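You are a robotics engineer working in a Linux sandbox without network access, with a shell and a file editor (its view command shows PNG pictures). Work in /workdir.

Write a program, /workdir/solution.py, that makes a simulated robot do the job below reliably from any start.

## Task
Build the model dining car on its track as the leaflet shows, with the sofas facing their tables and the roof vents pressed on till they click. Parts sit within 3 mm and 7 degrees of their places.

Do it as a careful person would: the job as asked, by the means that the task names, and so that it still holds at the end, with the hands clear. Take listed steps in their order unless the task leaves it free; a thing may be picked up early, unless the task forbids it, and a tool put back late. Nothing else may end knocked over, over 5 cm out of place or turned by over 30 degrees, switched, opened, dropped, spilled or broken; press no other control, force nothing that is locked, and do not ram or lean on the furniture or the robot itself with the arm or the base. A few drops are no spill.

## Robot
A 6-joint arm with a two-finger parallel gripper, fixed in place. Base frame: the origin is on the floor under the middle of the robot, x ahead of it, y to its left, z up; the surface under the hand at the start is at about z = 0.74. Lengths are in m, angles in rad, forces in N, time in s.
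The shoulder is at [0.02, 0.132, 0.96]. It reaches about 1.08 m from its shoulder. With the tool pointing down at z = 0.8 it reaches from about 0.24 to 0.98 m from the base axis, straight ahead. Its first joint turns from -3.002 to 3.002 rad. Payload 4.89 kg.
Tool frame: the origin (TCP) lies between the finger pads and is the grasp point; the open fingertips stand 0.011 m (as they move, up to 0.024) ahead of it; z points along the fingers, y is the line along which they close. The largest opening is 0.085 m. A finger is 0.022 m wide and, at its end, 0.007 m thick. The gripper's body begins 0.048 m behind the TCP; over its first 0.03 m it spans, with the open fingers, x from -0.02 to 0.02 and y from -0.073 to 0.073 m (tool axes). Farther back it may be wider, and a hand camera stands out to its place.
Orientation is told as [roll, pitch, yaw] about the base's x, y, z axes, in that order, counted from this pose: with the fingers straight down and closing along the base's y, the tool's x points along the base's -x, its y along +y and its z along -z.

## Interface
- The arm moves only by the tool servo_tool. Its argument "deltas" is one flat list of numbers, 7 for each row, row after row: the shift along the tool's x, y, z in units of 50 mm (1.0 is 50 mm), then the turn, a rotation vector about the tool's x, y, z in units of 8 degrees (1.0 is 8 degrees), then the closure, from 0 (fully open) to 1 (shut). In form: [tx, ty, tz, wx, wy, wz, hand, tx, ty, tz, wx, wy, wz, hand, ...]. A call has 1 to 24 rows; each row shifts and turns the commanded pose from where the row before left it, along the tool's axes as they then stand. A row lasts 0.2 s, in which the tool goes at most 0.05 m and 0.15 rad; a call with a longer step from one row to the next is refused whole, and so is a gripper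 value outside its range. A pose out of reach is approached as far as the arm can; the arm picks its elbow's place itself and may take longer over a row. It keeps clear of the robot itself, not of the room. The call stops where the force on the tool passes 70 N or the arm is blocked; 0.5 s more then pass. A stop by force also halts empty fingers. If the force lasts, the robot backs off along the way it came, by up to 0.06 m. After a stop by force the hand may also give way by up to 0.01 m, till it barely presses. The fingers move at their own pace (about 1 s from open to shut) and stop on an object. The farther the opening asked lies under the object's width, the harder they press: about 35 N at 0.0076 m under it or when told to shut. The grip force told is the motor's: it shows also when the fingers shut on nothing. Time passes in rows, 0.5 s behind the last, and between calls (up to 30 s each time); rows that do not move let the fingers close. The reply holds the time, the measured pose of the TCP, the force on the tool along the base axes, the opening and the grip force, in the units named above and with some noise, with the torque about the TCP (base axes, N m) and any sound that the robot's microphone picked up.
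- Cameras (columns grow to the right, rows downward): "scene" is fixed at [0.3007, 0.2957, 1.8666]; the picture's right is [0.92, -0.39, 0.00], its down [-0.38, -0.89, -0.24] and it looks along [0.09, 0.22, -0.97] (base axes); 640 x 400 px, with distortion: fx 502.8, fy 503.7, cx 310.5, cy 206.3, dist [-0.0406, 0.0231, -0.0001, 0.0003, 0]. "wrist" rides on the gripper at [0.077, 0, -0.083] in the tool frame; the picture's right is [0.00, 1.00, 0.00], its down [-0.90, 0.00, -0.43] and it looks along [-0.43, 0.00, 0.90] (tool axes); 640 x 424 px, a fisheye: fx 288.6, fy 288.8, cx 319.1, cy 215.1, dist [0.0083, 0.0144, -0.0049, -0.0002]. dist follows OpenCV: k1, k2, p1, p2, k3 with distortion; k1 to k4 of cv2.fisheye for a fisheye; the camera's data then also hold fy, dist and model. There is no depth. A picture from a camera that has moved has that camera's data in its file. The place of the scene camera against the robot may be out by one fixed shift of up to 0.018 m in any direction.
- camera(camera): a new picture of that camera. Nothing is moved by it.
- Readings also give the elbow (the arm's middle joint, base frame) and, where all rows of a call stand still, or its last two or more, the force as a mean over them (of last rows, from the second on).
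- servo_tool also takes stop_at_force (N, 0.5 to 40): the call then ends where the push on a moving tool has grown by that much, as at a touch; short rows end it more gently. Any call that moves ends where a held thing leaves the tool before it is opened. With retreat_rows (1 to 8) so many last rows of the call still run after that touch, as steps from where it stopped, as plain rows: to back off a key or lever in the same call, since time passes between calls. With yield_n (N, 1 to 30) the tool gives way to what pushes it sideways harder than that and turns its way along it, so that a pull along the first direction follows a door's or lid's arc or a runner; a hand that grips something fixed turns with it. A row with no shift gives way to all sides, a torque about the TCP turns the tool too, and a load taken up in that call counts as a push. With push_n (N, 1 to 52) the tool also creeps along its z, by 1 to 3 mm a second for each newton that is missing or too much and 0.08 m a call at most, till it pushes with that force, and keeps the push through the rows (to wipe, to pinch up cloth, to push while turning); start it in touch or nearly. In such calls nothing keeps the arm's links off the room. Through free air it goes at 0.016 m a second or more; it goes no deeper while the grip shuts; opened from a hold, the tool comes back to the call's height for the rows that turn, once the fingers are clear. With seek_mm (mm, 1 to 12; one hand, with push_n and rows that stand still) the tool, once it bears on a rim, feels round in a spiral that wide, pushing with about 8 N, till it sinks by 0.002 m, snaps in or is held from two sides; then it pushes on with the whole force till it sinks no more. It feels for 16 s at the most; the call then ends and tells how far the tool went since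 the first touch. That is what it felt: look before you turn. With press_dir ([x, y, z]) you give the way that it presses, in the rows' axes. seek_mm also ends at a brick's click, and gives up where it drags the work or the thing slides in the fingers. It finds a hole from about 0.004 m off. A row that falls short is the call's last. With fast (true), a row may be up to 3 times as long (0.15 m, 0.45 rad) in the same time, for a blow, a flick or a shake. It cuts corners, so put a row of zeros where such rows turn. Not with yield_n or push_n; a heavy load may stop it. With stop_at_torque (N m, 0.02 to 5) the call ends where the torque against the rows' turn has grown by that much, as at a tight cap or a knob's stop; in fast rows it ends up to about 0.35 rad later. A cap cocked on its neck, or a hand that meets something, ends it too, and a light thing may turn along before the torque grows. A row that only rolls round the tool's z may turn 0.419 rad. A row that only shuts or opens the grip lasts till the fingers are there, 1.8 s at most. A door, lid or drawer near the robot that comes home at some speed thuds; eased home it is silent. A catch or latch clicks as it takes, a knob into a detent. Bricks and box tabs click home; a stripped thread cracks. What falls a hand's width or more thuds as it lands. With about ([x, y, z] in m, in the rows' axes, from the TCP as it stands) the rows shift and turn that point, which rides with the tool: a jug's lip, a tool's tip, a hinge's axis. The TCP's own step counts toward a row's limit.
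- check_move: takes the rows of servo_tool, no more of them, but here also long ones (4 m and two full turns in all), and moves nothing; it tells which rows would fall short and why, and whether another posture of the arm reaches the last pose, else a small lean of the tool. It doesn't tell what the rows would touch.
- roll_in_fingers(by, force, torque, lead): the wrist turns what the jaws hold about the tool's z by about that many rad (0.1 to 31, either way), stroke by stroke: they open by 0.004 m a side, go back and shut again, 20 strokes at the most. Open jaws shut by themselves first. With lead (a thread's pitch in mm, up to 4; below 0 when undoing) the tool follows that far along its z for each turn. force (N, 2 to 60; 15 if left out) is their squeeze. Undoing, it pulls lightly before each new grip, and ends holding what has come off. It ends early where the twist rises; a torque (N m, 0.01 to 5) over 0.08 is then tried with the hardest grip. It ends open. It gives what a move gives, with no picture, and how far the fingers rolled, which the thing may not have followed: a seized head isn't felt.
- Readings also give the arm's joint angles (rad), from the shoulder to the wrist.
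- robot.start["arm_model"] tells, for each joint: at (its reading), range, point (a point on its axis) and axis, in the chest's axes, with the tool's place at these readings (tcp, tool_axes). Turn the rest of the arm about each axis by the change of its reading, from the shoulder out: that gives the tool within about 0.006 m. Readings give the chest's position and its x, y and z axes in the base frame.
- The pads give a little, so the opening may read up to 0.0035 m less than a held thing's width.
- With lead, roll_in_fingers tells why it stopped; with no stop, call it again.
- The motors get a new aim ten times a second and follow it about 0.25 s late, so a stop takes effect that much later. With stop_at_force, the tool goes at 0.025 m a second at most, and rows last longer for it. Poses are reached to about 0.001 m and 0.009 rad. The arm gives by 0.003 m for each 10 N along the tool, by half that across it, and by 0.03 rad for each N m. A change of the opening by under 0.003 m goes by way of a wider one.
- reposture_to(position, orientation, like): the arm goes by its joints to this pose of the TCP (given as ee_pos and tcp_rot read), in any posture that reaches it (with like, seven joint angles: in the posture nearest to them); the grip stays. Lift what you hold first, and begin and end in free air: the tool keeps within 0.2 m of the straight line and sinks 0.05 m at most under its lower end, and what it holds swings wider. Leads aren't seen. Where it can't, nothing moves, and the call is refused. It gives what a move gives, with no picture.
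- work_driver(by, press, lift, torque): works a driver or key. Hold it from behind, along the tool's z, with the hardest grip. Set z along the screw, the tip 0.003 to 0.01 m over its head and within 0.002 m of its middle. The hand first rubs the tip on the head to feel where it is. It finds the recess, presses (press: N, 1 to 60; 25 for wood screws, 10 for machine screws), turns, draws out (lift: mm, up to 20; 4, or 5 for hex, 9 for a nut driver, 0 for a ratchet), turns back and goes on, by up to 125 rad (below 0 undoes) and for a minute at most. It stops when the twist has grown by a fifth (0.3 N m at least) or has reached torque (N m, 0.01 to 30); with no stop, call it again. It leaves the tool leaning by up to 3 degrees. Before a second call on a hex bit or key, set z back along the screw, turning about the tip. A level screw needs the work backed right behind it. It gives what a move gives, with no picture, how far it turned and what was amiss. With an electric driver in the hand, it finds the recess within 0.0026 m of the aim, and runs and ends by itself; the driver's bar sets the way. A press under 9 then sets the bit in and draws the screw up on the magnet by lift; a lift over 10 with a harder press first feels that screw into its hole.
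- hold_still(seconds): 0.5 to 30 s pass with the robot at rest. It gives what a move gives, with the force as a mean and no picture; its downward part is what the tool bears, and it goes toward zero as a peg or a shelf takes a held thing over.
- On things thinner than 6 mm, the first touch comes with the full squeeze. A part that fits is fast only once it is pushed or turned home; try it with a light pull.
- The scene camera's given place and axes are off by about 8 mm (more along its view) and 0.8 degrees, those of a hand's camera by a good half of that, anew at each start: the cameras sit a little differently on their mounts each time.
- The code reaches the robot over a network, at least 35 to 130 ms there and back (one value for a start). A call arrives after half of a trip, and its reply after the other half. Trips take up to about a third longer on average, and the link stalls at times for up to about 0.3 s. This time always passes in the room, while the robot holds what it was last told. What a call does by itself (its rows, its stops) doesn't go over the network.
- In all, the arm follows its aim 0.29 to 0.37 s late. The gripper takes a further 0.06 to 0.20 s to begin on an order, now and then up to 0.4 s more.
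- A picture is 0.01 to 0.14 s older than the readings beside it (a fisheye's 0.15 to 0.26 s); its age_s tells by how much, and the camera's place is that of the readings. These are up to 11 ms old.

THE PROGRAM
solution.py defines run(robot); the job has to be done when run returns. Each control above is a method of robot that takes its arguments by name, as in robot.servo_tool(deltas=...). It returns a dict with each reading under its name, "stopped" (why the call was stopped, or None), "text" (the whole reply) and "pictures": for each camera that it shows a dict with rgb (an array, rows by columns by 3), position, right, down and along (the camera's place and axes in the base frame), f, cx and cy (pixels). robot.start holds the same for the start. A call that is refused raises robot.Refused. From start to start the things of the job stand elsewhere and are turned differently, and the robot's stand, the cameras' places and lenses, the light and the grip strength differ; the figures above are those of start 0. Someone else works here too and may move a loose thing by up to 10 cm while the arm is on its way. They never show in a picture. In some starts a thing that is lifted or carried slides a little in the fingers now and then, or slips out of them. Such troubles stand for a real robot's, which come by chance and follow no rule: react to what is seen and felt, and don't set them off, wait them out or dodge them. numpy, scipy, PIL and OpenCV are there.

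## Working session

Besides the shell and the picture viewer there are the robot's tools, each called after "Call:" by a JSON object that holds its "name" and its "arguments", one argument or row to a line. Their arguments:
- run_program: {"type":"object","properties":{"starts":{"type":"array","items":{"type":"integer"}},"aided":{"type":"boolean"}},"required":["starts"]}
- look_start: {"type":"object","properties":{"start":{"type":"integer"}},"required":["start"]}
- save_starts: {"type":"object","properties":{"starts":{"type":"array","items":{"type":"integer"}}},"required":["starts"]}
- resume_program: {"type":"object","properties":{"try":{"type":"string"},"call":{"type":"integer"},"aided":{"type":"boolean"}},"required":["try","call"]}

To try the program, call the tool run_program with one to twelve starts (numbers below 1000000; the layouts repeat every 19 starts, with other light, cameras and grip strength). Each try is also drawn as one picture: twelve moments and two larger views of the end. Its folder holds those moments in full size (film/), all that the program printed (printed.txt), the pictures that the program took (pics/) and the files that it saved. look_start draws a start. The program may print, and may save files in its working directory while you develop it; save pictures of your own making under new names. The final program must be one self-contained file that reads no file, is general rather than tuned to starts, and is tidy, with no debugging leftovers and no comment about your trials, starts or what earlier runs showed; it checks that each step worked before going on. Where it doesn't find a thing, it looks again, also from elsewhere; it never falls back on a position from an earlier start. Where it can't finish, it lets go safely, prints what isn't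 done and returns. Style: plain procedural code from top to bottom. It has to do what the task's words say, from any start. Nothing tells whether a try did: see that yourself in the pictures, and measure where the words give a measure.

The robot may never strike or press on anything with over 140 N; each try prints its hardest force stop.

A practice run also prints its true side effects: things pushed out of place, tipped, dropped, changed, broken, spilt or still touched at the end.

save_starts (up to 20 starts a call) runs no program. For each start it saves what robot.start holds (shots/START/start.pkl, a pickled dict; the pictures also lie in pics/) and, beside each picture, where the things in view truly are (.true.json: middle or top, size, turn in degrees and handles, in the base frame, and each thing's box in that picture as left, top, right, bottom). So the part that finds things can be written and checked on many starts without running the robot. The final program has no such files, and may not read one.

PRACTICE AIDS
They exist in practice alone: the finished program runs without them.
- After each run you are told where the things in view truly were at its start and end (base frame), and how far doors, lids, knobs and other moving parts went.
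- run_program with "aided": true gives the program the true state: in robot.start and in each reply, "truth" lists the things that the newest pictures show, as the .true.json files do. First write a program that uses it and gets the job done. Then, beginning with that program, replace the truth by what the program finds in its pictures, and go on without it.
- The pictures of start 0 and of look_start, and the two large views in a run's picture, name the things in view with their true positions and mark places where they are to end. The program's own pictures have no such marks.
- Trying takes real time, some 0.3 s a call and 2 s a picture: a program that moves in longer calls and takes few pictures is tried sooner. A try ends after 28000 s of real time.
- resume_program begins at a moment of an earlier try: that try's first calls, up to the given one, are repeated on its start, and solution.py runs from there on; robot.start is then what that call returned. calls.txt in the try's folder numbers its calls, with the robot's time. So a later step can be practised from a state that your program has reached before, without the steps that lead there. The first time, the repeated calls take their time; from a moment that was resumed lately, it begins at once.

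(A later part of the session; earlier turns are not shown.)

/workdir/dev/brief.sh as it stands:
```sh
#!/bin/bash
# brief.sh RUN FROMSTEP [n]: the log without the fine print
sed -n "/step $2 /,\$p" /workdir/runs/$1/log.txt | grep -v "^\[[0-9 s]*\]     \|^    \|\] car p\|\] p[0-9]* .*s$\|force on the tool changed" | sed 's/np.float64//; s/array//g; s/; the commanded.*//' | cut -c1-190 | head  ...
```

Call:
{"name": "run_program", "arguments": {
  "starts": [72,73,74,75,76,77,78,79,80,81,82,83],
  "aided": true
}}

```text
start 72: the program ran to its end; ended at 1371 s after 554 calls; force stops 0; side effects: none; picture: runs/032_start72/film.png
truly, at the start (base frame, m): bogie middle [0.23, 0.574, 0.755], turned -25.0 degrees; bogie middle [0.89, 0.394, 0.755], turned -156.0 degrees; carriage floor middle [0.426, 0.398, 0.781], turned 120.0 degrees; model sofa middle [0.21, 0.728, 0.754], turned 111.0 degrees; model sofa middle [0.481, 0.946, 0.754], turned -75.0 degrees; model sofa middle [0.692, 0.236, 0.754], turned -55.0 degrees; model sofa middle [0.678, 0.085, 0.754], turned 174.0 degrees; model table middle [0.469, 0.725, 0.75], turned -152.0 degrees; model table middle [0.294, 0.635, 0.75], turned -112.0 degrees; model counter middle [0.331, 0.675, 0.759], turned 60.0 degrees; carriage end middle [0.572, 0.209, 0.765], turned -145.0 degrees; carriage end middle [0.744, 0.298, 0.765], turned -61.0 degrees; window wall middle [0.3, 0.81, 0.771], turned -37.0 degrees; window wall middle [0.33, 0.85, 0.771], turned -37.0 degrees; carriage roof middle [0.65, 0.558, 0.748], turned -45.0 degrees; roof vent middle [0.678, 0.365, 0.747], turned 92.0 degrees
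truly, at the end (base frame, m): carriage floor middle [0.506, 0.506, 0.824], turned 135.0 degrees; carriage end middle [0.406, 0.604, 0.818], turned 135.0 degrees; carriage end middle [0.605, 0.409, 0.818], turned -45.0 degrees; window wall middle [0.489, 0.49, 0.818], turned -44.0 degrees; carriage roof middle [0.505, 0.506, 0.85], turned -44.0 degrees; roof vent middle [0.408, 0.603, 0.866], turned 24.0 degrees; roof vent middle [0.603, 0.409, 0.866], turned -56.0 degrees; track plinth middle [0.506, 0.506, 0.756], turned -45.0 degrees; leaflet middle [0.693, 0.778, 0.873], turned -47.0 degrees
The table: it slipped out of the fingers.
The wall: it slipped out of the fingers.
The roof: it slipped out of the fingers.
The dining car is built.

start 73: the program ran to its end; ended at 1903 s after 599 calls; force stops 1, the hardest at 78 N; side effects: car table1 on the floor; picture: runs/032_start73/film.png
truly, at the start (base frame, m): bogie middle [0.504, 0.443, 0.755], turned -97.0 degrees; bogie middle [0.443, -0.229, 0.755], turned -114.0 degrees; carriage floor middle [0.46, 0.08, 0.781], turned -85.0 degrees; model sofa middle [0.506, 0.347, 0.754], turned 115.0 degrees; model sofa middle [0.39, 0.27, 0.754], turned -40.0 degrees; model sofa middle [0.572, -0.31, 0.754], turned -51.0 degrees; model sofa middle [0.428, -0.134, 0.754], turned 70.0 degrees; model table middle [0.447, 0.355, 0.75], turned -164.0 degrees; model table middle [0.38, 0.075, 0.75], turned -127.0 degrees; model counter middle [0.438, 0.537, 0.759], turned -1.0 degrees; carriage end middle [0.483, -0.322, 0.765], turned 25.0 degrees; carriage end middle [0.635, -0.222, 0.765], turned -174.0 degrees; window wall middle [0.66, 0.394, 0.771], turned -86.0 degrees; window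 wall middle [0.709, 0.398, 0.771], turned -86.0 degrees; carriage roof middle [0.659, 0.057, 0.748], turned -91.0 degrees; roof vent middle [0.697, -0.14, 0.747], turned 70.0 degrees
truly, at the end (base frame, m): carriage floor middle [0.429, 0.103, 0.757], turned 85.0 degrees; model sofa middle [0.506, 0.347, 0.754], turned 115.0 degrees; model sofa middle [0.434, 0.275, 0.754], turned 38.0 degrees; model sofa middle [0.572, -0.31, 0.754], turned -51.0 degrees; model sofa middle [0.428, -0.134, 0.754], turned 70.0 degrees; model table middle [0.432, 0.034, 0.75], turned -105.0 degrees; model counter middle [0.431, 0.099, 0.758], turned -73.0 degrees; carriage end middle [0.483, -0.322, 0.765], turned 25.0 degrees; carriage end middle [0.628, -0.244, 0.765], turned -179.0 degrees; window wall middle [0.634, 0.426, 0.771], turned -96.0 degrees; window wall middle [0.684, 0.42, 0.771], turned -96.0 degrees; roof vent middle [0.724, -0.146, 0.747], turned 67.0 degrees; leaflet middle [0.572, 0.055, 0.802], turned -103.0 degrees
The floor: it slipped out of the fingers.
The floor: it slipped out of the fingers.
The table: the arm did not get to where it had to go.
The table: the arm did not get to where it had to go.
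The table: the arm did not get to where it had to go.
The table: the arm did not get to where it had to go.
The table: it could not be taken.
The table: the arm did not get to where it had to go.
The table: the arm did not get to where it had to go.
Not finished: no table was found. Not in place: table, sofa, sofa, sofa, sofa, end, end, wall, wall, roof, vent, vent

start 74: the program ran to its end; ended at 1741 s after 712 calls; force stops 0; side effects: none; picture: runs/032_start74/film.png
truly, at the start (base frame, m): bogie middle [0.568, 0.527, 0.755], turned 59.0 degrees; bogie middle [0.686, -0.299, 0.755], turned -135.0 degrees; carriage floor middle [0.532, 0.129, 0.781], turned -88.0 degrees; model sofa middle [0.536, 0.655, 0.754], turned 12.0 degrees; model sofa middle [0.576, 0.433, 0.754], turned 126.0 degrees; model sofa middle [0.499, -0.068, 0.754], turned 15.0 degrees; model sofa middle [0.69, -0.086, 0.754], turned -99.0 degrees; model table middle [0.536, 0.368, 0.75], turned -175.0 degrees; model table middle [0.48, 0.54, 0.75], turned -42.0 degrees; model counter middle [0.475, 0.328, 0.759], turned -125.0 degrees; carriage end middle [0.778, -0.14, 0.765], turned -99.0 degrees; carriage end middle [0.508, -0.298, 0.765], turned -21.0 degrees; window wall middle [0.693, 0.523, 0.771], turned -98.0 degrees; window wall middle [0.742, 0.516, 0.771], turned -98.0 degrees; carriage roof middle [0.8, 0.167, 0.748], turned -97.0 degrees; roof vent middle [0.796, -0.022, 0.747], turned 49.0 degrees
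truly, at the end (base frame, m): carriage floor middle [0.664, 0.151, 0.824], turned -90.0 degrees; carriage end middle [0.664, 0.012, 0.818], turned -90.0 degrees; carriage end middle [0.664, 0.291, 0.818], turned 91.0 degrees; carriage roof middle [0.664, 0.152, 0.85], turned -90.0 degrees; roof vent middle [0.664, 0.014, 0.866], turned 57.0 degrees; roof vent middle [0.665, 0.289, 0.866], turned 74.0 degrees; track plinth middle [0.665, 0.15, 0.756], turned -90.0 degrees; slotted rack middle [0.717, 0.52, 0.75], turned -98.0 degrees; leaflet middle [0.988, 0.242, 0.873], turned -89.0 degrees
The sofa: it slipped out of the fingers.
The sofa: it slipped out of the fingers.
The sofa: it could not be taken.
The end: it slipped out of the fingers.
The vent: it slipped out of the fingers.
The dining car is built.

start 75: the program ran to its end; ended at 2023 s after 803 calls; force stops 0; side effects: none; picture: runs/032_start75/film.png
truly, at the start (base frame, m): bogie middle [0.215, 0.69, 0.755], turned 68.0 degrees; bogie middle [0.542, 0.301, 0.755], turned 79.0 degrees; carriage floor middle [0.356, 0.452, 0.781], turned 133.0 degrees; model sofa middle [0.139, 0.967, 0.754], turned -47.0 degrees; model sofa middle [0.077, 0.768, 0.754], turned 71.0 degrees; model sofa middle [0.488, 0.197, 0.754], turned 93.0 degrees; model sofa middle [0.396, 0.294, 0.754], turned -128.0 degrees; model table middle [0.125, 0.817, 0.75], turned -96.0 degrees; model table middle [0.145, 0.652, 0.75], turned 150.0 degrees; model counter middle [0.121, 0.574, 0.759], turned -141.0 degrees; carriage end middle [0.624, 0.442, 0.765], turned -180.0 degrees; carriage end middle [0.68, 0.127, 0.765], turned -146.0 degrees; window wall middle [0.26, 0.829, 0.771], turned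 -44.0 degrees; window wall middle [0.295, 0.865, 0.771], turned -44.0 degrees; carriage roof middle [0.567, 0.622, 0.748], turned -46.0 degrees; roof vent middle [0.709, 0.416, 0.747], turned -105.0 degrees
truly, at the end (base frame, m): carriage floor middle [0.401, 0.54, 0.824], turned 135.0 degrees; carriage end middle [0.302, 0.638, 0.818], turned 135.0 degrees; window wall middle [0.384, 0.524, 0.818], turned -45.0 degrees; carriage roof middle [0.401, 0.541, 0.85], turned 135.0 degrees; roof vent middle [0.303, 0.637, 0.866], turned 153.0 degrees; roof vent middle [0.498, 0.443, 0.866], turned 66.0 degrees; track plinth middle [0.4, 0.541, 0.756], turned -45.0 degrees; slotted rack middle [0.278, 0.847, 0.75], turned -44.0 degrees; leaflet middle [0.591, 0.826, 0.873], turned -42.0 degrees
The bogie: it slipped out of the fingers.
The table: it slipped out of the fingers.
The table: it sits askew in the fingers.
The sofa: it slipped out of the fingers.
The sofa: it could not be taken.
The roof: it slipped out of the fingers.
The roof: it slipped out of the fingers.
The vent: it slipped out of the fingers.
The dining car is built.

start 76: the program ran to its end; ended at 2268 s after 829 calls; force stops 0; side effects: none; picture: runs/032_start76/film.png
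truly, at the start (base frame, m): bogie middle [0.188, 0.695, 0.755], turned 7.0 degrees; bogie middle [0.856, 0.302, 0.755], turned -71.0 degrees; carriage floor middle [0.405, 0.365, 0.781], turned 146.0 degrees; model sofa middle [0.309, 0.634, 0.754], turned -124.0 degrees; model sofa middle [0.286, 0.58, 0.754], turned 147.0 degrees; model sofa middle [0.622, 0.254, 0.754], turned -11.0 degrees; model sofa middle [0.657, 0.317, 0.754], turned 159.0 degrees; model table middle [0.378, 0.847, 0.75], turned -158.0 degrees; model table middle [0.251, 0.534, 0.75], turned 142.0 degrees; model counter middle [0.065, 0.66, 0.759], turned 31.0 degrees; carriage end middle [0.598, 0.154, 0.765], turned 78.0 degrees; carriage end middle [0.7, 0.21, 0.765], turned 175.0 degrees; window wall middle [0.304, 0.757, 0.771], turned -45.0 degrees; window wall middle [0.339, 0.792, 0.771], turned -45.0 degrees; carriage roof middle [0.559, 0.544, 0.748], turned -44.0 degrees; roof vent middle [0.673, 0.536, 0.747], turned -158.0 degrees
truly, at the end (base frame, m): bogie middle [0.395, 0.544, 0.776], turned -45.0 degrees; bogie middle [0.609, 0.333, 0.764], turned -52.0 degrees; carriage floor middle [0.467, 0.357, 0.788], turned 135.0 degrees; model sofa middle [0.297, 0.625, 0.754], turned -102.0 degrees; model sofa middle [0.286, 0.58, 0.754], turned 147.0 degrees; model sofa middle [0.622, 0.254, 0.754], turned -11.0 degrees; model sofa middle [0.657, 0.317, 0.754], turned 159.0 degrees; model table middle [0.442, 0.508, 0.772], turned -70.0 degrees; model table middle [0.314, 0.428, 0.75], turned 135.0 degrees; model counter middle [0.469, 0.359, 0.777], turned -45.0 degrees; carriage end middle [0.598, 0.154, 0.765], turned 78.0 degrees; carriage end middle [0.7, 0.21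, 0.765], turned 175.0 degrees; window wall middle [0.165, 0.771, 0.742], turned -78.0 degrees; window wall middle [0.48, 0.471, 0.772], turned 173.0 degrees; carriage roof middle [0.563, 0.539, 0.748], turned -44.0 degrees; roof vent middle [0.673, 0.536, 0.747], turned -158.0 degrees
The floor: it slipped out of the fingers.
The table: it slipped out of the fingers.
The table: it slipped out of the fingers.
The table: the arm did not get to where it had to go.
The table: it could not be taken.
The table: it could not be taken.
The table: it does not seem to sit right.
The table: it is still under the car.
The table: it would not go in.
The table: it would not go in.
The table: it would not go in.
The table: it would not go in.
The table: it would not go in.
The table: it would not go in.
The table: it would not go in.
Not finished: the table could not be put in its place. Not in place: table, sofa, sofa, sofa, sofa, end, end, wall, wall, roof, vent, vent

start 77: the program ran to its end; ended at 634 s after 213 calls; force stops 0; side effects: car floor on the floor; picture: runs/032_start77/film.png
truly, at the start (base frame, m): bogie middle [0.503, 0.558, 0.755], turned 48.0 degrees; bogie middle [0.481, -0.216, 0.755], turned 72.0 degrees; carriage floor middle [0.466, 0.073, 0.781], turned -85.0 degrees; model sofa middle [0.508, 0.472, 0.754], turned -134.0 degrees; model sofa middle [0.578, 0.459, 0.754], turned 107.0 degrees; model sofa middle [0.69, -0.256, 0.754], turned 168.0 degrees; model sofa middle [0.551, -0.281, 0.754], turned -44.0 degrees; model table middle [0.523, 0.281, 0.75], turned -135.0 degrees; model table middle [0.453, 0.358, 0.75], turned 13.0 degrees; model counter middle [0.548, 0.407, 0.759], turned 175.0 degrees; carriage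 end middle [0.613, -0.408, 0.765], turned -69.0 degrees; carriage end middle [0.584, -0.2, 0.765], turned -60.0 degrees; window wall middle [0.727, 0.423, 0.771], turned -95.0 degrees; window wall middle [0.777, 0.418, 0.771], turned -95.0 degrees; carriage roof middle [0.754, 0.05, 0.748], turned -95.0 degrees; roof vent middle [0.613, -0.264, 0.747], turned -11.0 degrees
truly, at the end (base frame, m): bogie middle [0.615, 0.212, 0.776], turned -90.0 degrees; bogie middle [0.615, -0.012, 0.776], turned 90.0 degrees; carriage floor middle [0.268, 0.072, 0.074], turned -49.0 degrees; model sofa middle [0.508, 0.472, 0.754], turned -134.0 degrees; model sofa middle [0.578, 0.459, 0.754], turned 107.0 degrees; model sofa middle [0.69, -0.256, 0.754], turned 168.0 degrees; model sofa middle [0.551, -0.281, 0.754], turned -44.0 degrees; model table middle [0.523, 0.281, 0.75], turned -135.0 degrees; model table middle [0.453, 0.358, 0.75], turned 13.0 degrees; model counter middle [0.548, 0.407, 0.759], turned 175.0 degrees; carriage end middle [0.613, -0.408, 0.765], turned -69.0 degrees; carriage end middle [0.584, -0.2, 0.765], turned -60.0 degrees; window wall middle [0.727, 0.423, 0.771], turned -95.0 degrees; window wall middle [0.777, 0.418, 0.771], turned -95.0 degrees; carriage roof middle [0.754, 0.05, 0.748], turned -95.0 degrees; roof vent middle [0.613, -0.264, 0.747], turned -11.0 degrees
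The floor: it slipped out of the fingers.
Not finished: no floor was found. Not in place: floor, counter, table, table, sofa, sofa, sofa, sofa, end, end, wall, wall, roof, vent, vent

start 78: the program ran to its end; ended at 856 s after 298 calls; force stops 0; side effects: none; picture: runs/032_start78/film.png
truly, at the start (base frame, m): bogie middle [0.165, 0.49, 0.755], turned -39.0 degrees; bogie middle [0.614, 0.292, 0.755], turned 72.0 degrees; carriage floor middle [0.324, 0.359, 0.781], turned -45.0 degrees; model sofa middle [0.269, 0.597, 0.754], turned -166.0 degrees; model sofa middle [0.124, 0.817, 0.754], turned -69.0 degrees; model sofa middle [0.672, -0.03, 0.754], turned -12.0 degrees; model sofa middle [0.602, 0.145, 0.754], turned 23.0 degrees; model table middle [0.484, 0.705, 0.75], turned -96.0 degrees; model table middle [0.074, 0.574, 0.75], turned -9.0 degrees; model counter middle [0.181, 0.566, 0.759], turned -176.0 degrees; carriage end middle [0.672, 0.225, 0.765], turned 52.0 degrees; carriage end middle [0.49, 0.163, 0.765], turned 73.0 degrees; window wall middle [0.277, 0.721, 0.771], turned -43.0 degrees; window wall middle [0.311, 0.758, 0.771], turned -43.0 degrees; carriage roof middle [0.525, 0.527, 0.748], turned -33.0 degrees; roof vent middle [0.643, 0.377, 0.747], turned 78.0 degrees
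truly, at the end (base frame, m): bogie middle [0.355, 0.514, 0.776], turned -45.0 degrees; bogie middle [0.514, 0.356, 0.776], turned 135.0 degrees; carriage floor middle [0.435, 0.435, 0.824], turned -45.0 degrees; model sofa middle [0.269, 0.597, 0.754], turned -166.0 degrees; model sofa middle [0.124, 0.817, 0.754], turned -69.0 degrees; model sofa middle [0.672, -0.03, 0.754], turned -12.0 degrees; model sofa middle [0.602, 0.145, 0.754], turned 23.0 degrees; model table middle [0.484, 0.705, 0.75], turned -96.0 degrees; model table middle [0.074, 0.574, 0.75], turned -9.0 degrees; model counter middle [0.133, 0.128, 0.057], turned 126.0 degrees; carriage end middle [0.672, 0.225, 0.765], turned 52.0 degrees; carriage end middle [0.49, 0.163, 0.765], turned 73.0 degrees; window wall middle [0.277, 0.721, 0.771], turned -43.0 degrees; window wall middle [0.311, 0.758, 0.771], turned -43.0 degrees; carriage roof middle [0.525, 0.527, 0.748], turned -33.0 degrees; roof vent middle [0.643, 0.377, 0.747], turned 78.0 degrees
The bogie: it slipped out of the fingers.
The floor: it slipped out of the fingers.
The counter: it slipped out of the fingers.
Not finished: no counter was found. Not in place: counter, table, table, sofa, sofa, sofa, sofa, end, end, wall, wall, roof, vent, vent

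start 79: the program ran to its end; ended at 1528 s after 637 calls; force stops 0; side effects: none; picture: runs/032_start79/film.png
truly, at the start (base frame, m): bogie middle [0.602, 0.471, 0.755], turned 18.0 degrees; bogie middle [0.523, -0.096, 0.755], turned -34.0 degrees; carriage floor middle [0.555, 0.14, 0.781], turned -96.0 degrees; model sofa middle [0.493, 0.484, 0.754], turned -31.0 degrees; model sofa middle [0.657, 0.629, 0.754], turned -92.0 degrees; model sofa middle [0.537, -0.304, 0.754], turned 85.0 degrees; model sofa middle [0.495, -0.229, 0.754], turned -104.0 degrees; model table middle [0.704, 0.412, 0.75], turned -143.0 degrees; model table middle [0.505, 0.615, 0.75], turned 87.0 degrees; model counter middle [0.575, 0.623, 0.759], turned -84.0 degrees; carriage end middle [0.554, -0.199, 0.765], turned -16.0 degrees; carriage end middle [0.712, -0.142, 0.765], turned 7.0 degrees; window wall middle [0.788, 0.433, 0.771], turned -90.0 degrees; window wall middle [0.838, 0.433, 0.771], turned -90.0 degrees; carriage roof middle [0.759, 0.091, 0.748], turned -89.0 degrees; roof vent middle [0.667, -0.242, 0.747], turned 128.0 degrees
truly, at the end (base frame, m): carriage floor middle [0.666, 0.151, 0.824], turned -90.0 degrees; model table middle [0.56, 0.217, 0.75], turned -119.0 degrees; carriage end middle [0.666, 0.291, 0.818], turned 91.0 degrees; window wall middle [0.643, 0.151, 0.818], turned -90.0 degrees; carriage roof middle [0.666, 0.151, 0.85], turned -90.0 degrees; roof vent middle [0.666, 0.289, 0.866], turned 68.0 degrees; roof vent middle [0.666, 0.014, 0.866], turned 12.0 degrees; track plinth middle [0.665, 0.15, 0.756], turned -90.0 degrees; slotted rack middle [0.813, 0.433, 0.75], turned -90.0 degrees; leaflet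 middle [0.937, 0.056, 0.873], turned -92.0 degrees
The counter: it slipped out of the fingers.
The sofa: it slipped out of the fingers.
The sofa: it would not go in.
The end: it slipped out of the fingers.
The wall: it slipped out of the fingers.
The dining car is built.

start 80: the program ran to its end; ended at 1592 s after 644 calls; force stops 0; side effects: none; picture: runs/032_start80/film.png
truly, at the start (base frame, m): bogie middle [0.144, 0.542, 0.755], turned -69.0 degrees; bogie middle [0.592, 0.321, 0.755], turned 78.0 degrees; carriage floor middle [0.299, 0.504, 0.781], turned -44.0 degrees; model sofa middle [0.245, 0.713, 0.754], turned 80.0 degrees; model sofa middle [0.071, 0.779, 0.754], turned -179.0 degrees; model sofa middle [0.864, 0.358, 0.754], turned 123.0 degrees; model sofa middle [0.775, 0.151, 0.754], turned 14.0 degrees; model table middle [0.104, 0.703, 0.75], turned -83.0 degrees; model table middle [0.253, 0.436, 0.75], turned 49.0 degrees; model counter middle [0.187, 0.679, 0.759], turned -160.0 degrees; carriage end middle [0.755, 0.374, 0.765], turned 91.0 degrees; carriage end middle [0.624, 0.166, 0.765], turned 79.0 degrees; window wall middle [0.289, 0.803, 0.771], turned -42.0 degrees; window wall middle [0.322, 0.84, 0.771], turned -42.0 degrees; carriage roof middle [0.57, 0.552, 0.748], turned -31.0 degrees; roof vent middle [0.441, 0.25, 0.747], turned -61.0 degrees
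truly, at the end (base frame, m): carriage floor middle [0.436, 0.506, 0.824], turned -45.0 degrees; carriage end middle [0.534, 0.407, 0.818], turned -45.0 degrees; carriage end middle [0.337, 0.605, 0.818], turned 135.0 degrees; window wall middle [0.418, 0.489, 0.818], turned -45.0 degrees; carriage roof middle [0.435, 0.506, 0.85], turned -45.0 degrees; roof vent middle [0.533, 0.408, 0.866], turned 48.0 degrees; roof vent middle [0.339, 0.603, 0.866], turned -19.0 degrees; track plinth middle [0.435, 0.506, 0.756], turned -45.0 degrees; slotted rack middle [0.306, 0.821, 0.75], turned -42.0 degrees; leaflet middle [0.668, 0.754, 0.873], turned -42.0 degrees
The floor: it slipped out of the fingers.
The table: it does not seem to sit right.
The sofa: test drop failed.
The vent: it slipped out of the fingers.
The dining car is built.

start 81: the program ran to its end; ended at 622 s after 240 calls; force stops 0; side effects: car counter on the floor; picture: runs/032_start81/film.png
truly, at the start (base frame, m): bogie middle [0.203, 0.705, 0.755], turned 166.0 degrees; bogie middle [0.664, 0.283, 0.755], turned 64.0 degrees; carriage floor middle [0.311, 0.449, 0.781], turned 148.0 degrees; model sofa middle [0.065, 0.73, 0.754], turned 52.0 degrees; model sofa middle [0.008, 0.707, 0.754], turned -94.0 degrees; model sofa middle [0.589, 0.359, 0.754], turned -92.0 degrees; model sofa middle [0.772, 0.19, 0.754], turned -174.0 degrees; model table middle [0.398, 0.87, 0.75], turned -32.0 degrees; model table middle [0.121, 0.749, 0.75], turned 53.0 degrees; model counter middle [0.168, 0.646, 0.759], turned 52.0 degrees; carriage end middle [0.695, 0.385, 0.765], turned -76.0 degrees; carriage end middle [0.527, 0.209, 0.765], turned 84.0 degrees; window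 wall middle [0.234, 0.834, 0.771], turned -49.0 degrees; window wall middle [0.272, 0.867, 0.771], turned -49.0 degrees; carriage roof middle [0.518, 0.585, 0.748], turned -44.0 degrees; roof vent middle [0.589, 0.621, 0.747], turned -35.0 degrees
truly, at the end (base frame, m): bogie middle [0.32, 0.621, 0.776], turned 135.0 degrees; bogie middle [0.479, 0.462, 0.776], turned 135.0 degrees; carriage floor middle [0.399, 0.542, 0.824], turned 135.0 degrees; model sofa middle [0.065, 0.73, 0.754], turned 52.0 degrees; model sofa middle [0.008, 0.707, 0.754], turned -94.0 degrees; model sofa middle [0.589, 0.359, 0.754], turned -92.0 degrees; model sofa middle [0.772, 0.19, 0.754], turned -174.0 degrees; model table middle [0.398, 0.87, 0.75], turned -32.0 degrees; model table middle [0.121, 0.749, 0.75], turned 53.0 degrees; model counter middle [0.029, 0.288, 0.011], turned -141.0 degrees; carriage end middle [0.695, 0.385, 0.765], turned -76.0 degrees; carriage end middle [0.527, 0.209, 0.765], turned 84.0 degrees; window wall middle [0.234, 0.834, 0.771], turned -49.0 degrees; window wall middle [0.272, 0.867, 0.771], turned -49.0 degrees; carriage roof middle [0.518, 0.585, 0.748], turned -44.0 degrees; roof vent middle [0.589, 0.621, 0.747], turned -35.0 degrees
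The counter: it slipped out of the fingers.
Not finished: no counter was found. Not in place: counter, table, table, sofa, sofa, sofa, sofa, end, end, wall, wall, roof, vent, vent

start 82: the program ran to its end; ended at 1678 s after 676 calls; force stops 0; side effects: none; picture: runs/032_start82/film.png
truly, at the start (base frame, m): bogie middle [0.139, 0.509, 0.755], turned -67.0 degrees; bogie middle [0.397, 0.172, 0.755], turned 51.0 degrees; carriage floor middle [0.289, 0.36, 0.781], turned -44.0 degrees; model sofa middle [0.236, 0.615, 0.754], turned -96.0 degrees; model sofa middle [0.171, 0.627, 0.754], turned -43.0 degrees; model sofa middle [0.508, 0.138, 0.754], turned -85.0 degrees; model sofa middle [0.682, 0.208, 0.754], turned -141.0 degrees; model table middle [0.171, 0.37, 0.75], turned -155.0 degrees; model table middle [-0.029, 0.576, 0.75], turned 128.0 degrees; model counter middle [0.143, 0.694, 0.759], turned -16.0 degrees; carriage end middle [0.598, 0.266, 0.765], turned -68.0 degrees; carriage end middle [0.622, 0.095, 0.765], turned 165.0 degrees; window wall middle [0.216, 0.757, 0.771], turned -44.0 degrees; window wall middle [0.251, 0.793, 0.771], turned -44.0 degrees; carriage roof middle [0.477, 0.504, 0.748], turned -38.0 degrees; roof vent middle [0.522, 0.225, 0.747], turned 61.0 degrees
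truly, at the end (base frame, m): carriage floor middle [0.363, 0.434, 0.824], turned -45.0 degrees; carriage end middle [0.462, 0.336, 0.818], turned -46.0 degrees; carriage end middle [0.265, 0.534, 0.818], turned 135.0 degrees; window wall middle [0.347, 0.418, 0.818], turned 135.0 degrees; carriage roof middle [0.362, 0.434, 0.85], turned -45.0 degrees; roof vent middle [0.46, 0.337, 0.866], turned 169.0 degrees; roof vent middle [0.266, 0.532, 0.866], turned -169.0 degrees; track plinth middle [0.364, 0.435, 0.756], turned -45.0 degrees; slotted rack middle [0.234, 0.775, 0.75], turned -44.0 degrees; leaflet middle [0.656, 0.631, 0.873], turned -40.0 degrees
The bogie: it slipped out of the fingers.
The bogie: it could not be taken.
The table: it slipped out of the fingers.
The table: it slipped out of the fingers.
The end: it slipped out of the fingers.
The wall: it slipped out of the fingers.
The roof: it slipped out of the fingers.
The roof: it slipped out of the fingers.
The dining car is built.

start 83: the program ran to its end; ended at 1486 s after 579 calls; force stops 0; side effects: car roof is still touched; picture: runs/032_start83/film.png
truly, at the start (base frame, m): bogie middle [0.154, 0.586, 0.755], turned -92.0 degrees; bogie middle [0.511, 0.247, 0.755], turned 162.0 degrees; carriage floor middle [0.35, 0.421, 0.781], turned -45.0 degrees; model sofa middle [0.246, 0.668, 0.754], turned -71.0 degrees; model sofa middle [0.029, 0.713, 0.754], turned -76.0 degrees; model sofa middle [0.382, 0.302, 0.754], turned 35.0 degrees; model sofa middle [0.63, 0.134, 0.754], turned -124.0 degrees; model table middle [0.399, 0.876, 0.75], turned -84.0 degrees; model table middle [0.305, 0.948, 0.75], turned -21.0 degrees; model counter middle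 [0.399, 0.664, 0.759], turned 161.0 degrees; carriage end middle [0.593, 0.333, 0.765], turned -93.0 degrees; carriage end middle [0.83, 0.435, 0.765], turned 95.0 degrees; window wall middle [0.251, 0.797, 0.771], turned -45.0 degrees; window wall middle [0.286, 0.832, 0.771], turned -45.0 degrees; carriage roof middle [0.596, 0.53, 0.748], turned 129.0 degrees; roof vent middle [0.698, 0.279, 0.747], turned 37.0 degrees
truly, at the end (base frame, m): carriage floor middle [0.435, 0.505, 0.824], turned -45.0 degrees; model sofa middle [0.365, 0.575, 0.807], turned 135.0 degrees; model sofa middle [0.467, 0.472, 0.807], turned 135.0 degrees; model sofa middle [0.504, 0.435, 0.807], turned -46.0 degrees; model table middle [0.485, 0.454, 0.803], turned -45.0 degrees; model table middle [0.383, 0.556, 0.803], turned -45.0 degrees; carriage end middle [0.533, 0.406, 0.818], turned -44.0 degrees; carriage end middle [0.336, 0.604, 0.818], turned 135.0 degrees; window wall middle [0.417, 0.489, 0.818], turned -45.0 degrees; window wall middle [0.451, 0.522, 0.818], turned -45.0 degrees; carriage roof middle [0.717, 0.421, 0.929], turned 135.0 degrees; roof vent middle [0.698, 0.279, 0.747], turned 37.0 degrees; roof vent middle [0.764, 0.242, 0.747], turned 136.0 degrees; leaflet middle [0.721, 0.71, 0.873], turned -37.0 degrees; track plinth middle [0.435, 0.506, 0.756], turned -45.0 degrees
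The counter: it slipped out of the fingers.
The end: it slipped out of the fingers.
The roof: the arm did not get to where it had to go.
The roof: the arm did not get to where it had to go.
The roof: the arm did not get to where it had to go.
The roof: the arm did not get to where it had to go.
The roof: it slipped out of the fingers.
The roof: the arm did not get to where it had to go.
The roof: the arm did not get to where it had to go.
The roof: the arm did not get to where it had to go.
The roof: the arm did not get to where it had to go.
The roof: the arm did not get to where it had to go.
The roof: the arm did not get to where it had to go.
The roof: the arm did not get to where it had to go.
The roof: the arm did not get to where it had to go.
Not finished: the roof could not be put in its place. Not in place: roof, vent, vent
While clearing away: the arm did not get to where it had to go.
While clearing away: the arm did not get to where it had to go.
```

```bash
cd /workdir; for s in 77 78 81; do echo "== $s"; grep -h "TEST DROP\|SOUND\|MISHAP\|left the tool\|LOCATE\|pick p\|grip of" runs/032_start$s/log.txt | sed 's/np.float64//; s/array//g; s/(next.*//' | cut -c1-170 | grep -B4 -A3 "MISHAP" | tail -14; done
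```

```text
== 77
[54 129s] pick p018 gap 46.2 F [-0.17 -0.13  0.07] [ 0.03  0.    0.01  0.   -2.99  0.  ] TRUE d [-0.6 -0.3 -2.9] yaw 49.0 tilt 0
[68 158s] grip of 20 0.1s ('fit', [-85.0, 0.0], 58, 69, ([ 0.  ,  0.  , 21.24]), 'cost 1.4', 'stretch 294')
[75 175s] pick p022 gap 57.9 F [0.01 0.09 0.05] [ 0.17  0.    0.12  0.   -3.    0.  ] TRUE d [-0.1 -0.4 -0.1] yaw -85.0 tilt 0
[76 178s] TEST DROP floor [600.17  96.19 803.94 -89.32] track [  3.6  -15.54  63.3 ]
[78 182s] MISHAP floor it slipped out of the fingers 
[87 205s] LOCATE p023-026 156s [600.02  96.28 803.94 -89.27] -> (([551.51,  96.19, 750.24, -90.41]), 'tilt 18', (1.850102119791802), 'TRUE d [-0.5 -0.1 -0.6] yaw -90.0 ti
[87 205s] grip of 20 0.0s None
[87 205s] grip of 276 0.2s ('SHIFT', [-0.0, 0.0], 6, np.int64(17), ([-137.5 ,   -0.26,   74.01]), 'cost 13.3', 'stretch 419')
== 78
[112 278s] TEST DROP floor [423.56 425.22 805.45 134.68] track [ -1.67 -15.56  64.9 ]
[114 281s] MISHAP floor it slipped out of the fingers 
[124 305s] LOCATE p034-037 82s [423.36 425.02 806.55 135.19] -> (([373.92, 375.41, 740.55, -43.85]), 'tilt 0', (1.81937745886719), 'TRUE d [-0.9 -0.4 -1.1] yaw -44.0 tilt
[124 305s] grip of 20 1.2s None
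[124 305s] grip of 614 0.4s ('SHIFT', [46.0, 0.0], 6, np.int64(17), ([-137.5 ,    4.56,   79.25]), 'cost 13.2', 'stretch 417')
--
[171 467s] grip of 24 0.2s ('fit', [4.0, -0.0], 36, 47, ([ 0.  ,  0.  , 28.92]), 'cost 1.2', 'stretch 466')
[178 481s] pick p048 gap 36.1 F [0.1 0.  0.2] [ 1.06  0.    0.03 -0.    4.    0.  ] TRUE d [-0.1  0.1  0.2] yaw -176.0 tilt 0
[179 484s] TEST DROP counter [307.58 498.94 862.55 159.2 ] track [-135.79  -45.52  122.  ]
[181 487s] SOUND thud
[181 487s] MISHAP counter it slipped out of the fingers 
[190 509s] LOCATE p049-052 71s [307.38 499.14 862.35 159.2 ] -> None
[251 678s] LOCATE p071-074 51s [365.   364.37 740.55 -45.03] -> None
[259 709s] LOCATE p075-078 50s [556.03 555.17 740.55 -45.03] -> None
== 81
[102 210s] grip of 24 0.3s ('fit', [52.0, 0.0], 36, 47, ([ 0.  ,  0.  , 28.92]), 'cost 0.9', 'stretch 544')
[111 226s] pick p026 gap 36.1 F [-0.18 -0.19 -0.03] [-0.24  0.   -0.4   0.   -3.    0.  ] TRUE d [-0.1 -0.2  0.3] yaw 52.0 tilt 0
[112 230s] TEST DROP counter [277.78 597.58 850.78   5.67] track [-126.44  -46.47  110.3 ]
[113 232s] SOUND thud
[114 233s] MISHAP counter it slipped out of the fingers 
[124 256s] LOCATE p027-030 78s [277.33 597.02 850.58   5.67] -> None
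[187 432s] LOCATE p049-052 76s [329.33 470.32 740.48 -45.01] -> None
[196 465s] LOCATE p053-056 49s [520.27 661.21 740.48 -45.01] -> None
```

```bash
cd /workdir; echo == 73; dev/brief.sh 032_start73 2 60 | grep -v "in hand\|hover\|lower\|CHECK" | head -42
```

```text
== 73
[72 174s] ===== step 2 floor (0, 0, 43, 0) real 281
[75 180s] p024 [ 458.   80.  947. -170.] 3.3s +roof(321,-164,90|1.55)
[75 180s] found floor [459.25  79.42 740.5   95.17] tilt 0 TRUE d [ 0.8  0.6 -1. ] yaw -85.0 tilt 0
[75 180s] grip of 20 0.1s ('fit', [-85.0, 0.0], 58, 69, ([ 0.  ,  0.  , 21.24]), 'cost 1.4', 'stretch 288')
[82 197s] pick p025 gap 58.0 F [ 0.09 -0.11  0.4 ] [-0.15  0.    0.06  0.   -1.    0.  ] TRUE d [-0.5  0.6 -1. ] yaw -85.0 tilt 0
[83 200s] TEST DROP floor [550.18  96.53 804.8  -89.27] track [  2.87 -14.5   64.3 ]
[85 203s] MISHAP floor it slipped out of the fingers (next t04) tool [549.57  96.65 826.1   90.79] line ['insert', 'travel', 'partial', 'set_opening', 'g', 'g', 'follow', 'note_reading', 'no
[94 226s] p029 [520.  73. 990. -40.] 3.2s +roof(659,56,89|1.53) -roof(321,-164,90|1.55)
[94 226s] LOCATE p026-029 153s [549.68  96.53 804.8  -89.21] -> (([495.17,  95.45, 749.25, -90.23]), 'tilt 17', (1.7965826354544), 'TRUE d [ 0.7  0.5 -1. ] yaw -90.0 tilt 17')
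[94 226s] found floor [495.17  95.45 749.25 -90.23] tilt 17 TRUE d [ 0.7  0.5 -1. ] yaw -90.0 tilt 17
[94 226s] grip of 20 0.0s None
[94 226s] grip of 367 0.1s ('SHIFT', [-0.0, 0.0], 6, np.int64(17), ([-137.5 ,   -1.85,   74.64]), 'cost 13.3', 'stretch 369')
[103 274s] pick p030 gap 5.9 F [ 0.01 -0.16 -0.06] [ 0.    0.   -0.49  0.    0.   -0.  ] TRUE d [ 0.5  0.1 -1. ] yaw -90.0 tilt 17
[104 278s] SOUND thud
[106 279s] p031 [ 463.  237.  870. -180.] 3.5s -table(379,75,54|1.89)
[113 302s] set down [445.92  80.98 748.14  89.89] tilt 1 track [  18.37 -118.77    7.64]
[124 331s] p035 [463.  45. 990. -79.] 8.0s +sofa(433,275,-142|1.74) -sofa(391,269,142|1.76)
[124 331s] LOCATE p032-035 183s [444.69  79.35 740.5   90.03] -> (([458.7 ,  78.62, 740.5 , -97.95]), 'tilt 0', (1.9707219247629204), 'TRUE d [ 0.3  0.4 -1. ] yaw 82.0 tilt 0')
[124 331s] found floor [458.7   78.62 740.5  -97.95] tilt 0 TRUE d [ 0.3  0.4 -1. ] yaw 82.0 tilt 0
[124 331s] grip of 20 0.2s ('fit', [-98.0, -0.0], 58, 69, ([ 0.  ,  0.  , 21.24]), 'cost 1.6', 'stretch 287')
[132 380s] pick p036 gap 58.0 F [-0.1  -0.05  0.29] [-0.07  0.    0.26  0.   -4.    0.  ] TRUE d [1.  0.5 0. ] yaw 82.0 tilt 0
[133 382s] STOPPED stopped in row 8: the held thing left the tool
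[133 382s] MISHAP floor it slipped out of the fingers (next t06) tool [495.07  86.05 820.7   85.12] line ['insert', 'insert', 'travel', 'g', 'g', 'follow', 'note_reading', 'note_reading']
[144 408s] LOCATE p037-040 144s [494.87  85.92 799.2  -94.88] -> (([460.25,  79.16, 740.5 , -97.84]), 'tilt 0', (2.0288891597524046), 'TRUE d [-0.2  0.8 -1. ] yaw 82.0 tilt 0')
[144 408s] found floor [460.25  79.16 740.5  -97.84] tilt 0 TRUE d [-0.2  0.8 -1. ] yaw 82.0 tilt 0
[144 408s] grip of 20 0.2s ('fit', [-98.0, -0.0], 58, 69, ([ 0.  ,  0.  , 21.24]), 'cost 1.6', 'stretch 289')
[152 457s] pick p041 gap 57.9 F [0.13 0.05 0.  ] [-0.01  0.    0.36  0.    2.    0.  ] TRUE d [ 0.7  0.3 -1. ] yaw 82.0 tilt 0
[160 474s] ===== step 3 counter (0, 0, 53, 0) real 952
[163 482s] found counter [437.33 536.39 740.5   -0.84] tilt 0 TRUE d [ 0.7  0.6 -0.7] yaw -1.0 tilt 0
[163 482s] grip of 24 0.4s ('fit', [-1.0, 0.0], 36, 47, ([ 0.  ,  0.  , 28.92]), 'cost 1.1', 'stretch 544')
[170 496s] pick p045 gap 35.7 F [ 0.15  0.04 -0.05] [0.17 0.   0.09 0.   3.99 0.  ] TRUE d [0.6 0.5 0.3] yaw -1.0 tilt 0
[180 517s] ===== step 4 table (72, 0, 53, 0) real 1000
[183 524s] found table [446.3  353.83 740.5   15.87] tilt 0 TRUE d [ 0.7  1.2 -1.1] yaw -164.0 tilt 0
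[183 524s] grip of 24 0.2s ('fit', [16.0, 0.0], 36, 47, ([ 0.  ,  0.  , 29.92]), 'cost 1.2', 'stretch 410')
[190 538s] pick p049 gap 35.6 F [-0.04 -0.03  0.16] [-0.02  0.   -0.01  0.    2.    0.  ] TRUE d [ 0.5  0.7 -0.1] yaw -164.0 tilt 0
[199 556s] ===== step 5 table (-72, 0, 53, 0) real 1041
[216 598s] p057 [ 768. -223. 1045.  164.] 1.4s +vent(697,-141,6|1.71) -vent(697,-141,-0|1.73)
[226 624s] p061 [ 586. -341. 1045. -135.] 1.6s +vent(700,-142,-0|1.11) -vent(697,-140,6|1.71)
[233 641s] p063 [ 757. -258. 1045. -124.] 1.8s +vent(697,-140,-0|1.67) -vent(700,-142,-0|1.11)
[246 677s] p068 [ 667.  443. 1046.  139.] 3.8s +sofa(427,-138,-106|1.46) -sofa(427,-135,-110|1.61)
[256 707s] LOCATE p070-073 46s [464.68  99.36 740.5  -89.97] -> None
[277 794s] LOCATE p074-082 115s [734.68  99.48 740.5  -89.97] -> None
```

```bash
cd /workdir; ls; ls dev dev/src; wc -l dev/src/*; ls runs | tail -20
```

```text
__pycache__
dev
pics
runs
shots
solution.py
start0
dev:
P1.pkl
P2.pkl
P3.pkl
brief.sh
bund.py
cam.py
ed.py
g1.py
g2.py
g3.py
g4.py
g5.py
lay.pkl
lay.py
leafmos.py
make.sh
off.py
src
src_024
src_025
src_029
src_032
src_v1
t10.py
t11.py
t3.py
t4.py
t5.py
t6.py
t7.py
t8.py
t9.py
t_grip.py
t_grip2.py
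t_l2.py
t_loc.py
t_ref.py
t_right.py
t_wall.py
t_wall2.py
things0.pkl
v1.py
v2.py
x1.py
x_flip.py
xlib.py

dev/src:
a_shapes.py
b_vision.py
c_motion.py
d_survey.py
d_tumbled.py
e_grasp.py
f_build.py
y_main.py
z_debug.py
  207 dev/src/a_shapes.py
  250 dev/src/b_vision.py
  208 dev/src/c_motion.py
  211 dev/src/d_survey.py
  176 dev/src/d_tumbled.py
  435 dev/src/e_grasp.py
  191 dev/src/f_build.py
   53 dev/src/y_main.py
  135 dev/src/z_debug.py
 1866 total
031_start59
031_start60
031_start61
031_start62
031_start68
031_start69
031_start70
031_start71
032_start72
032_start73
032_start74
032_start75
032_start76
032_start77
032_start78
032_start79
032_start80
032_start81
032_start82
032_start83
```

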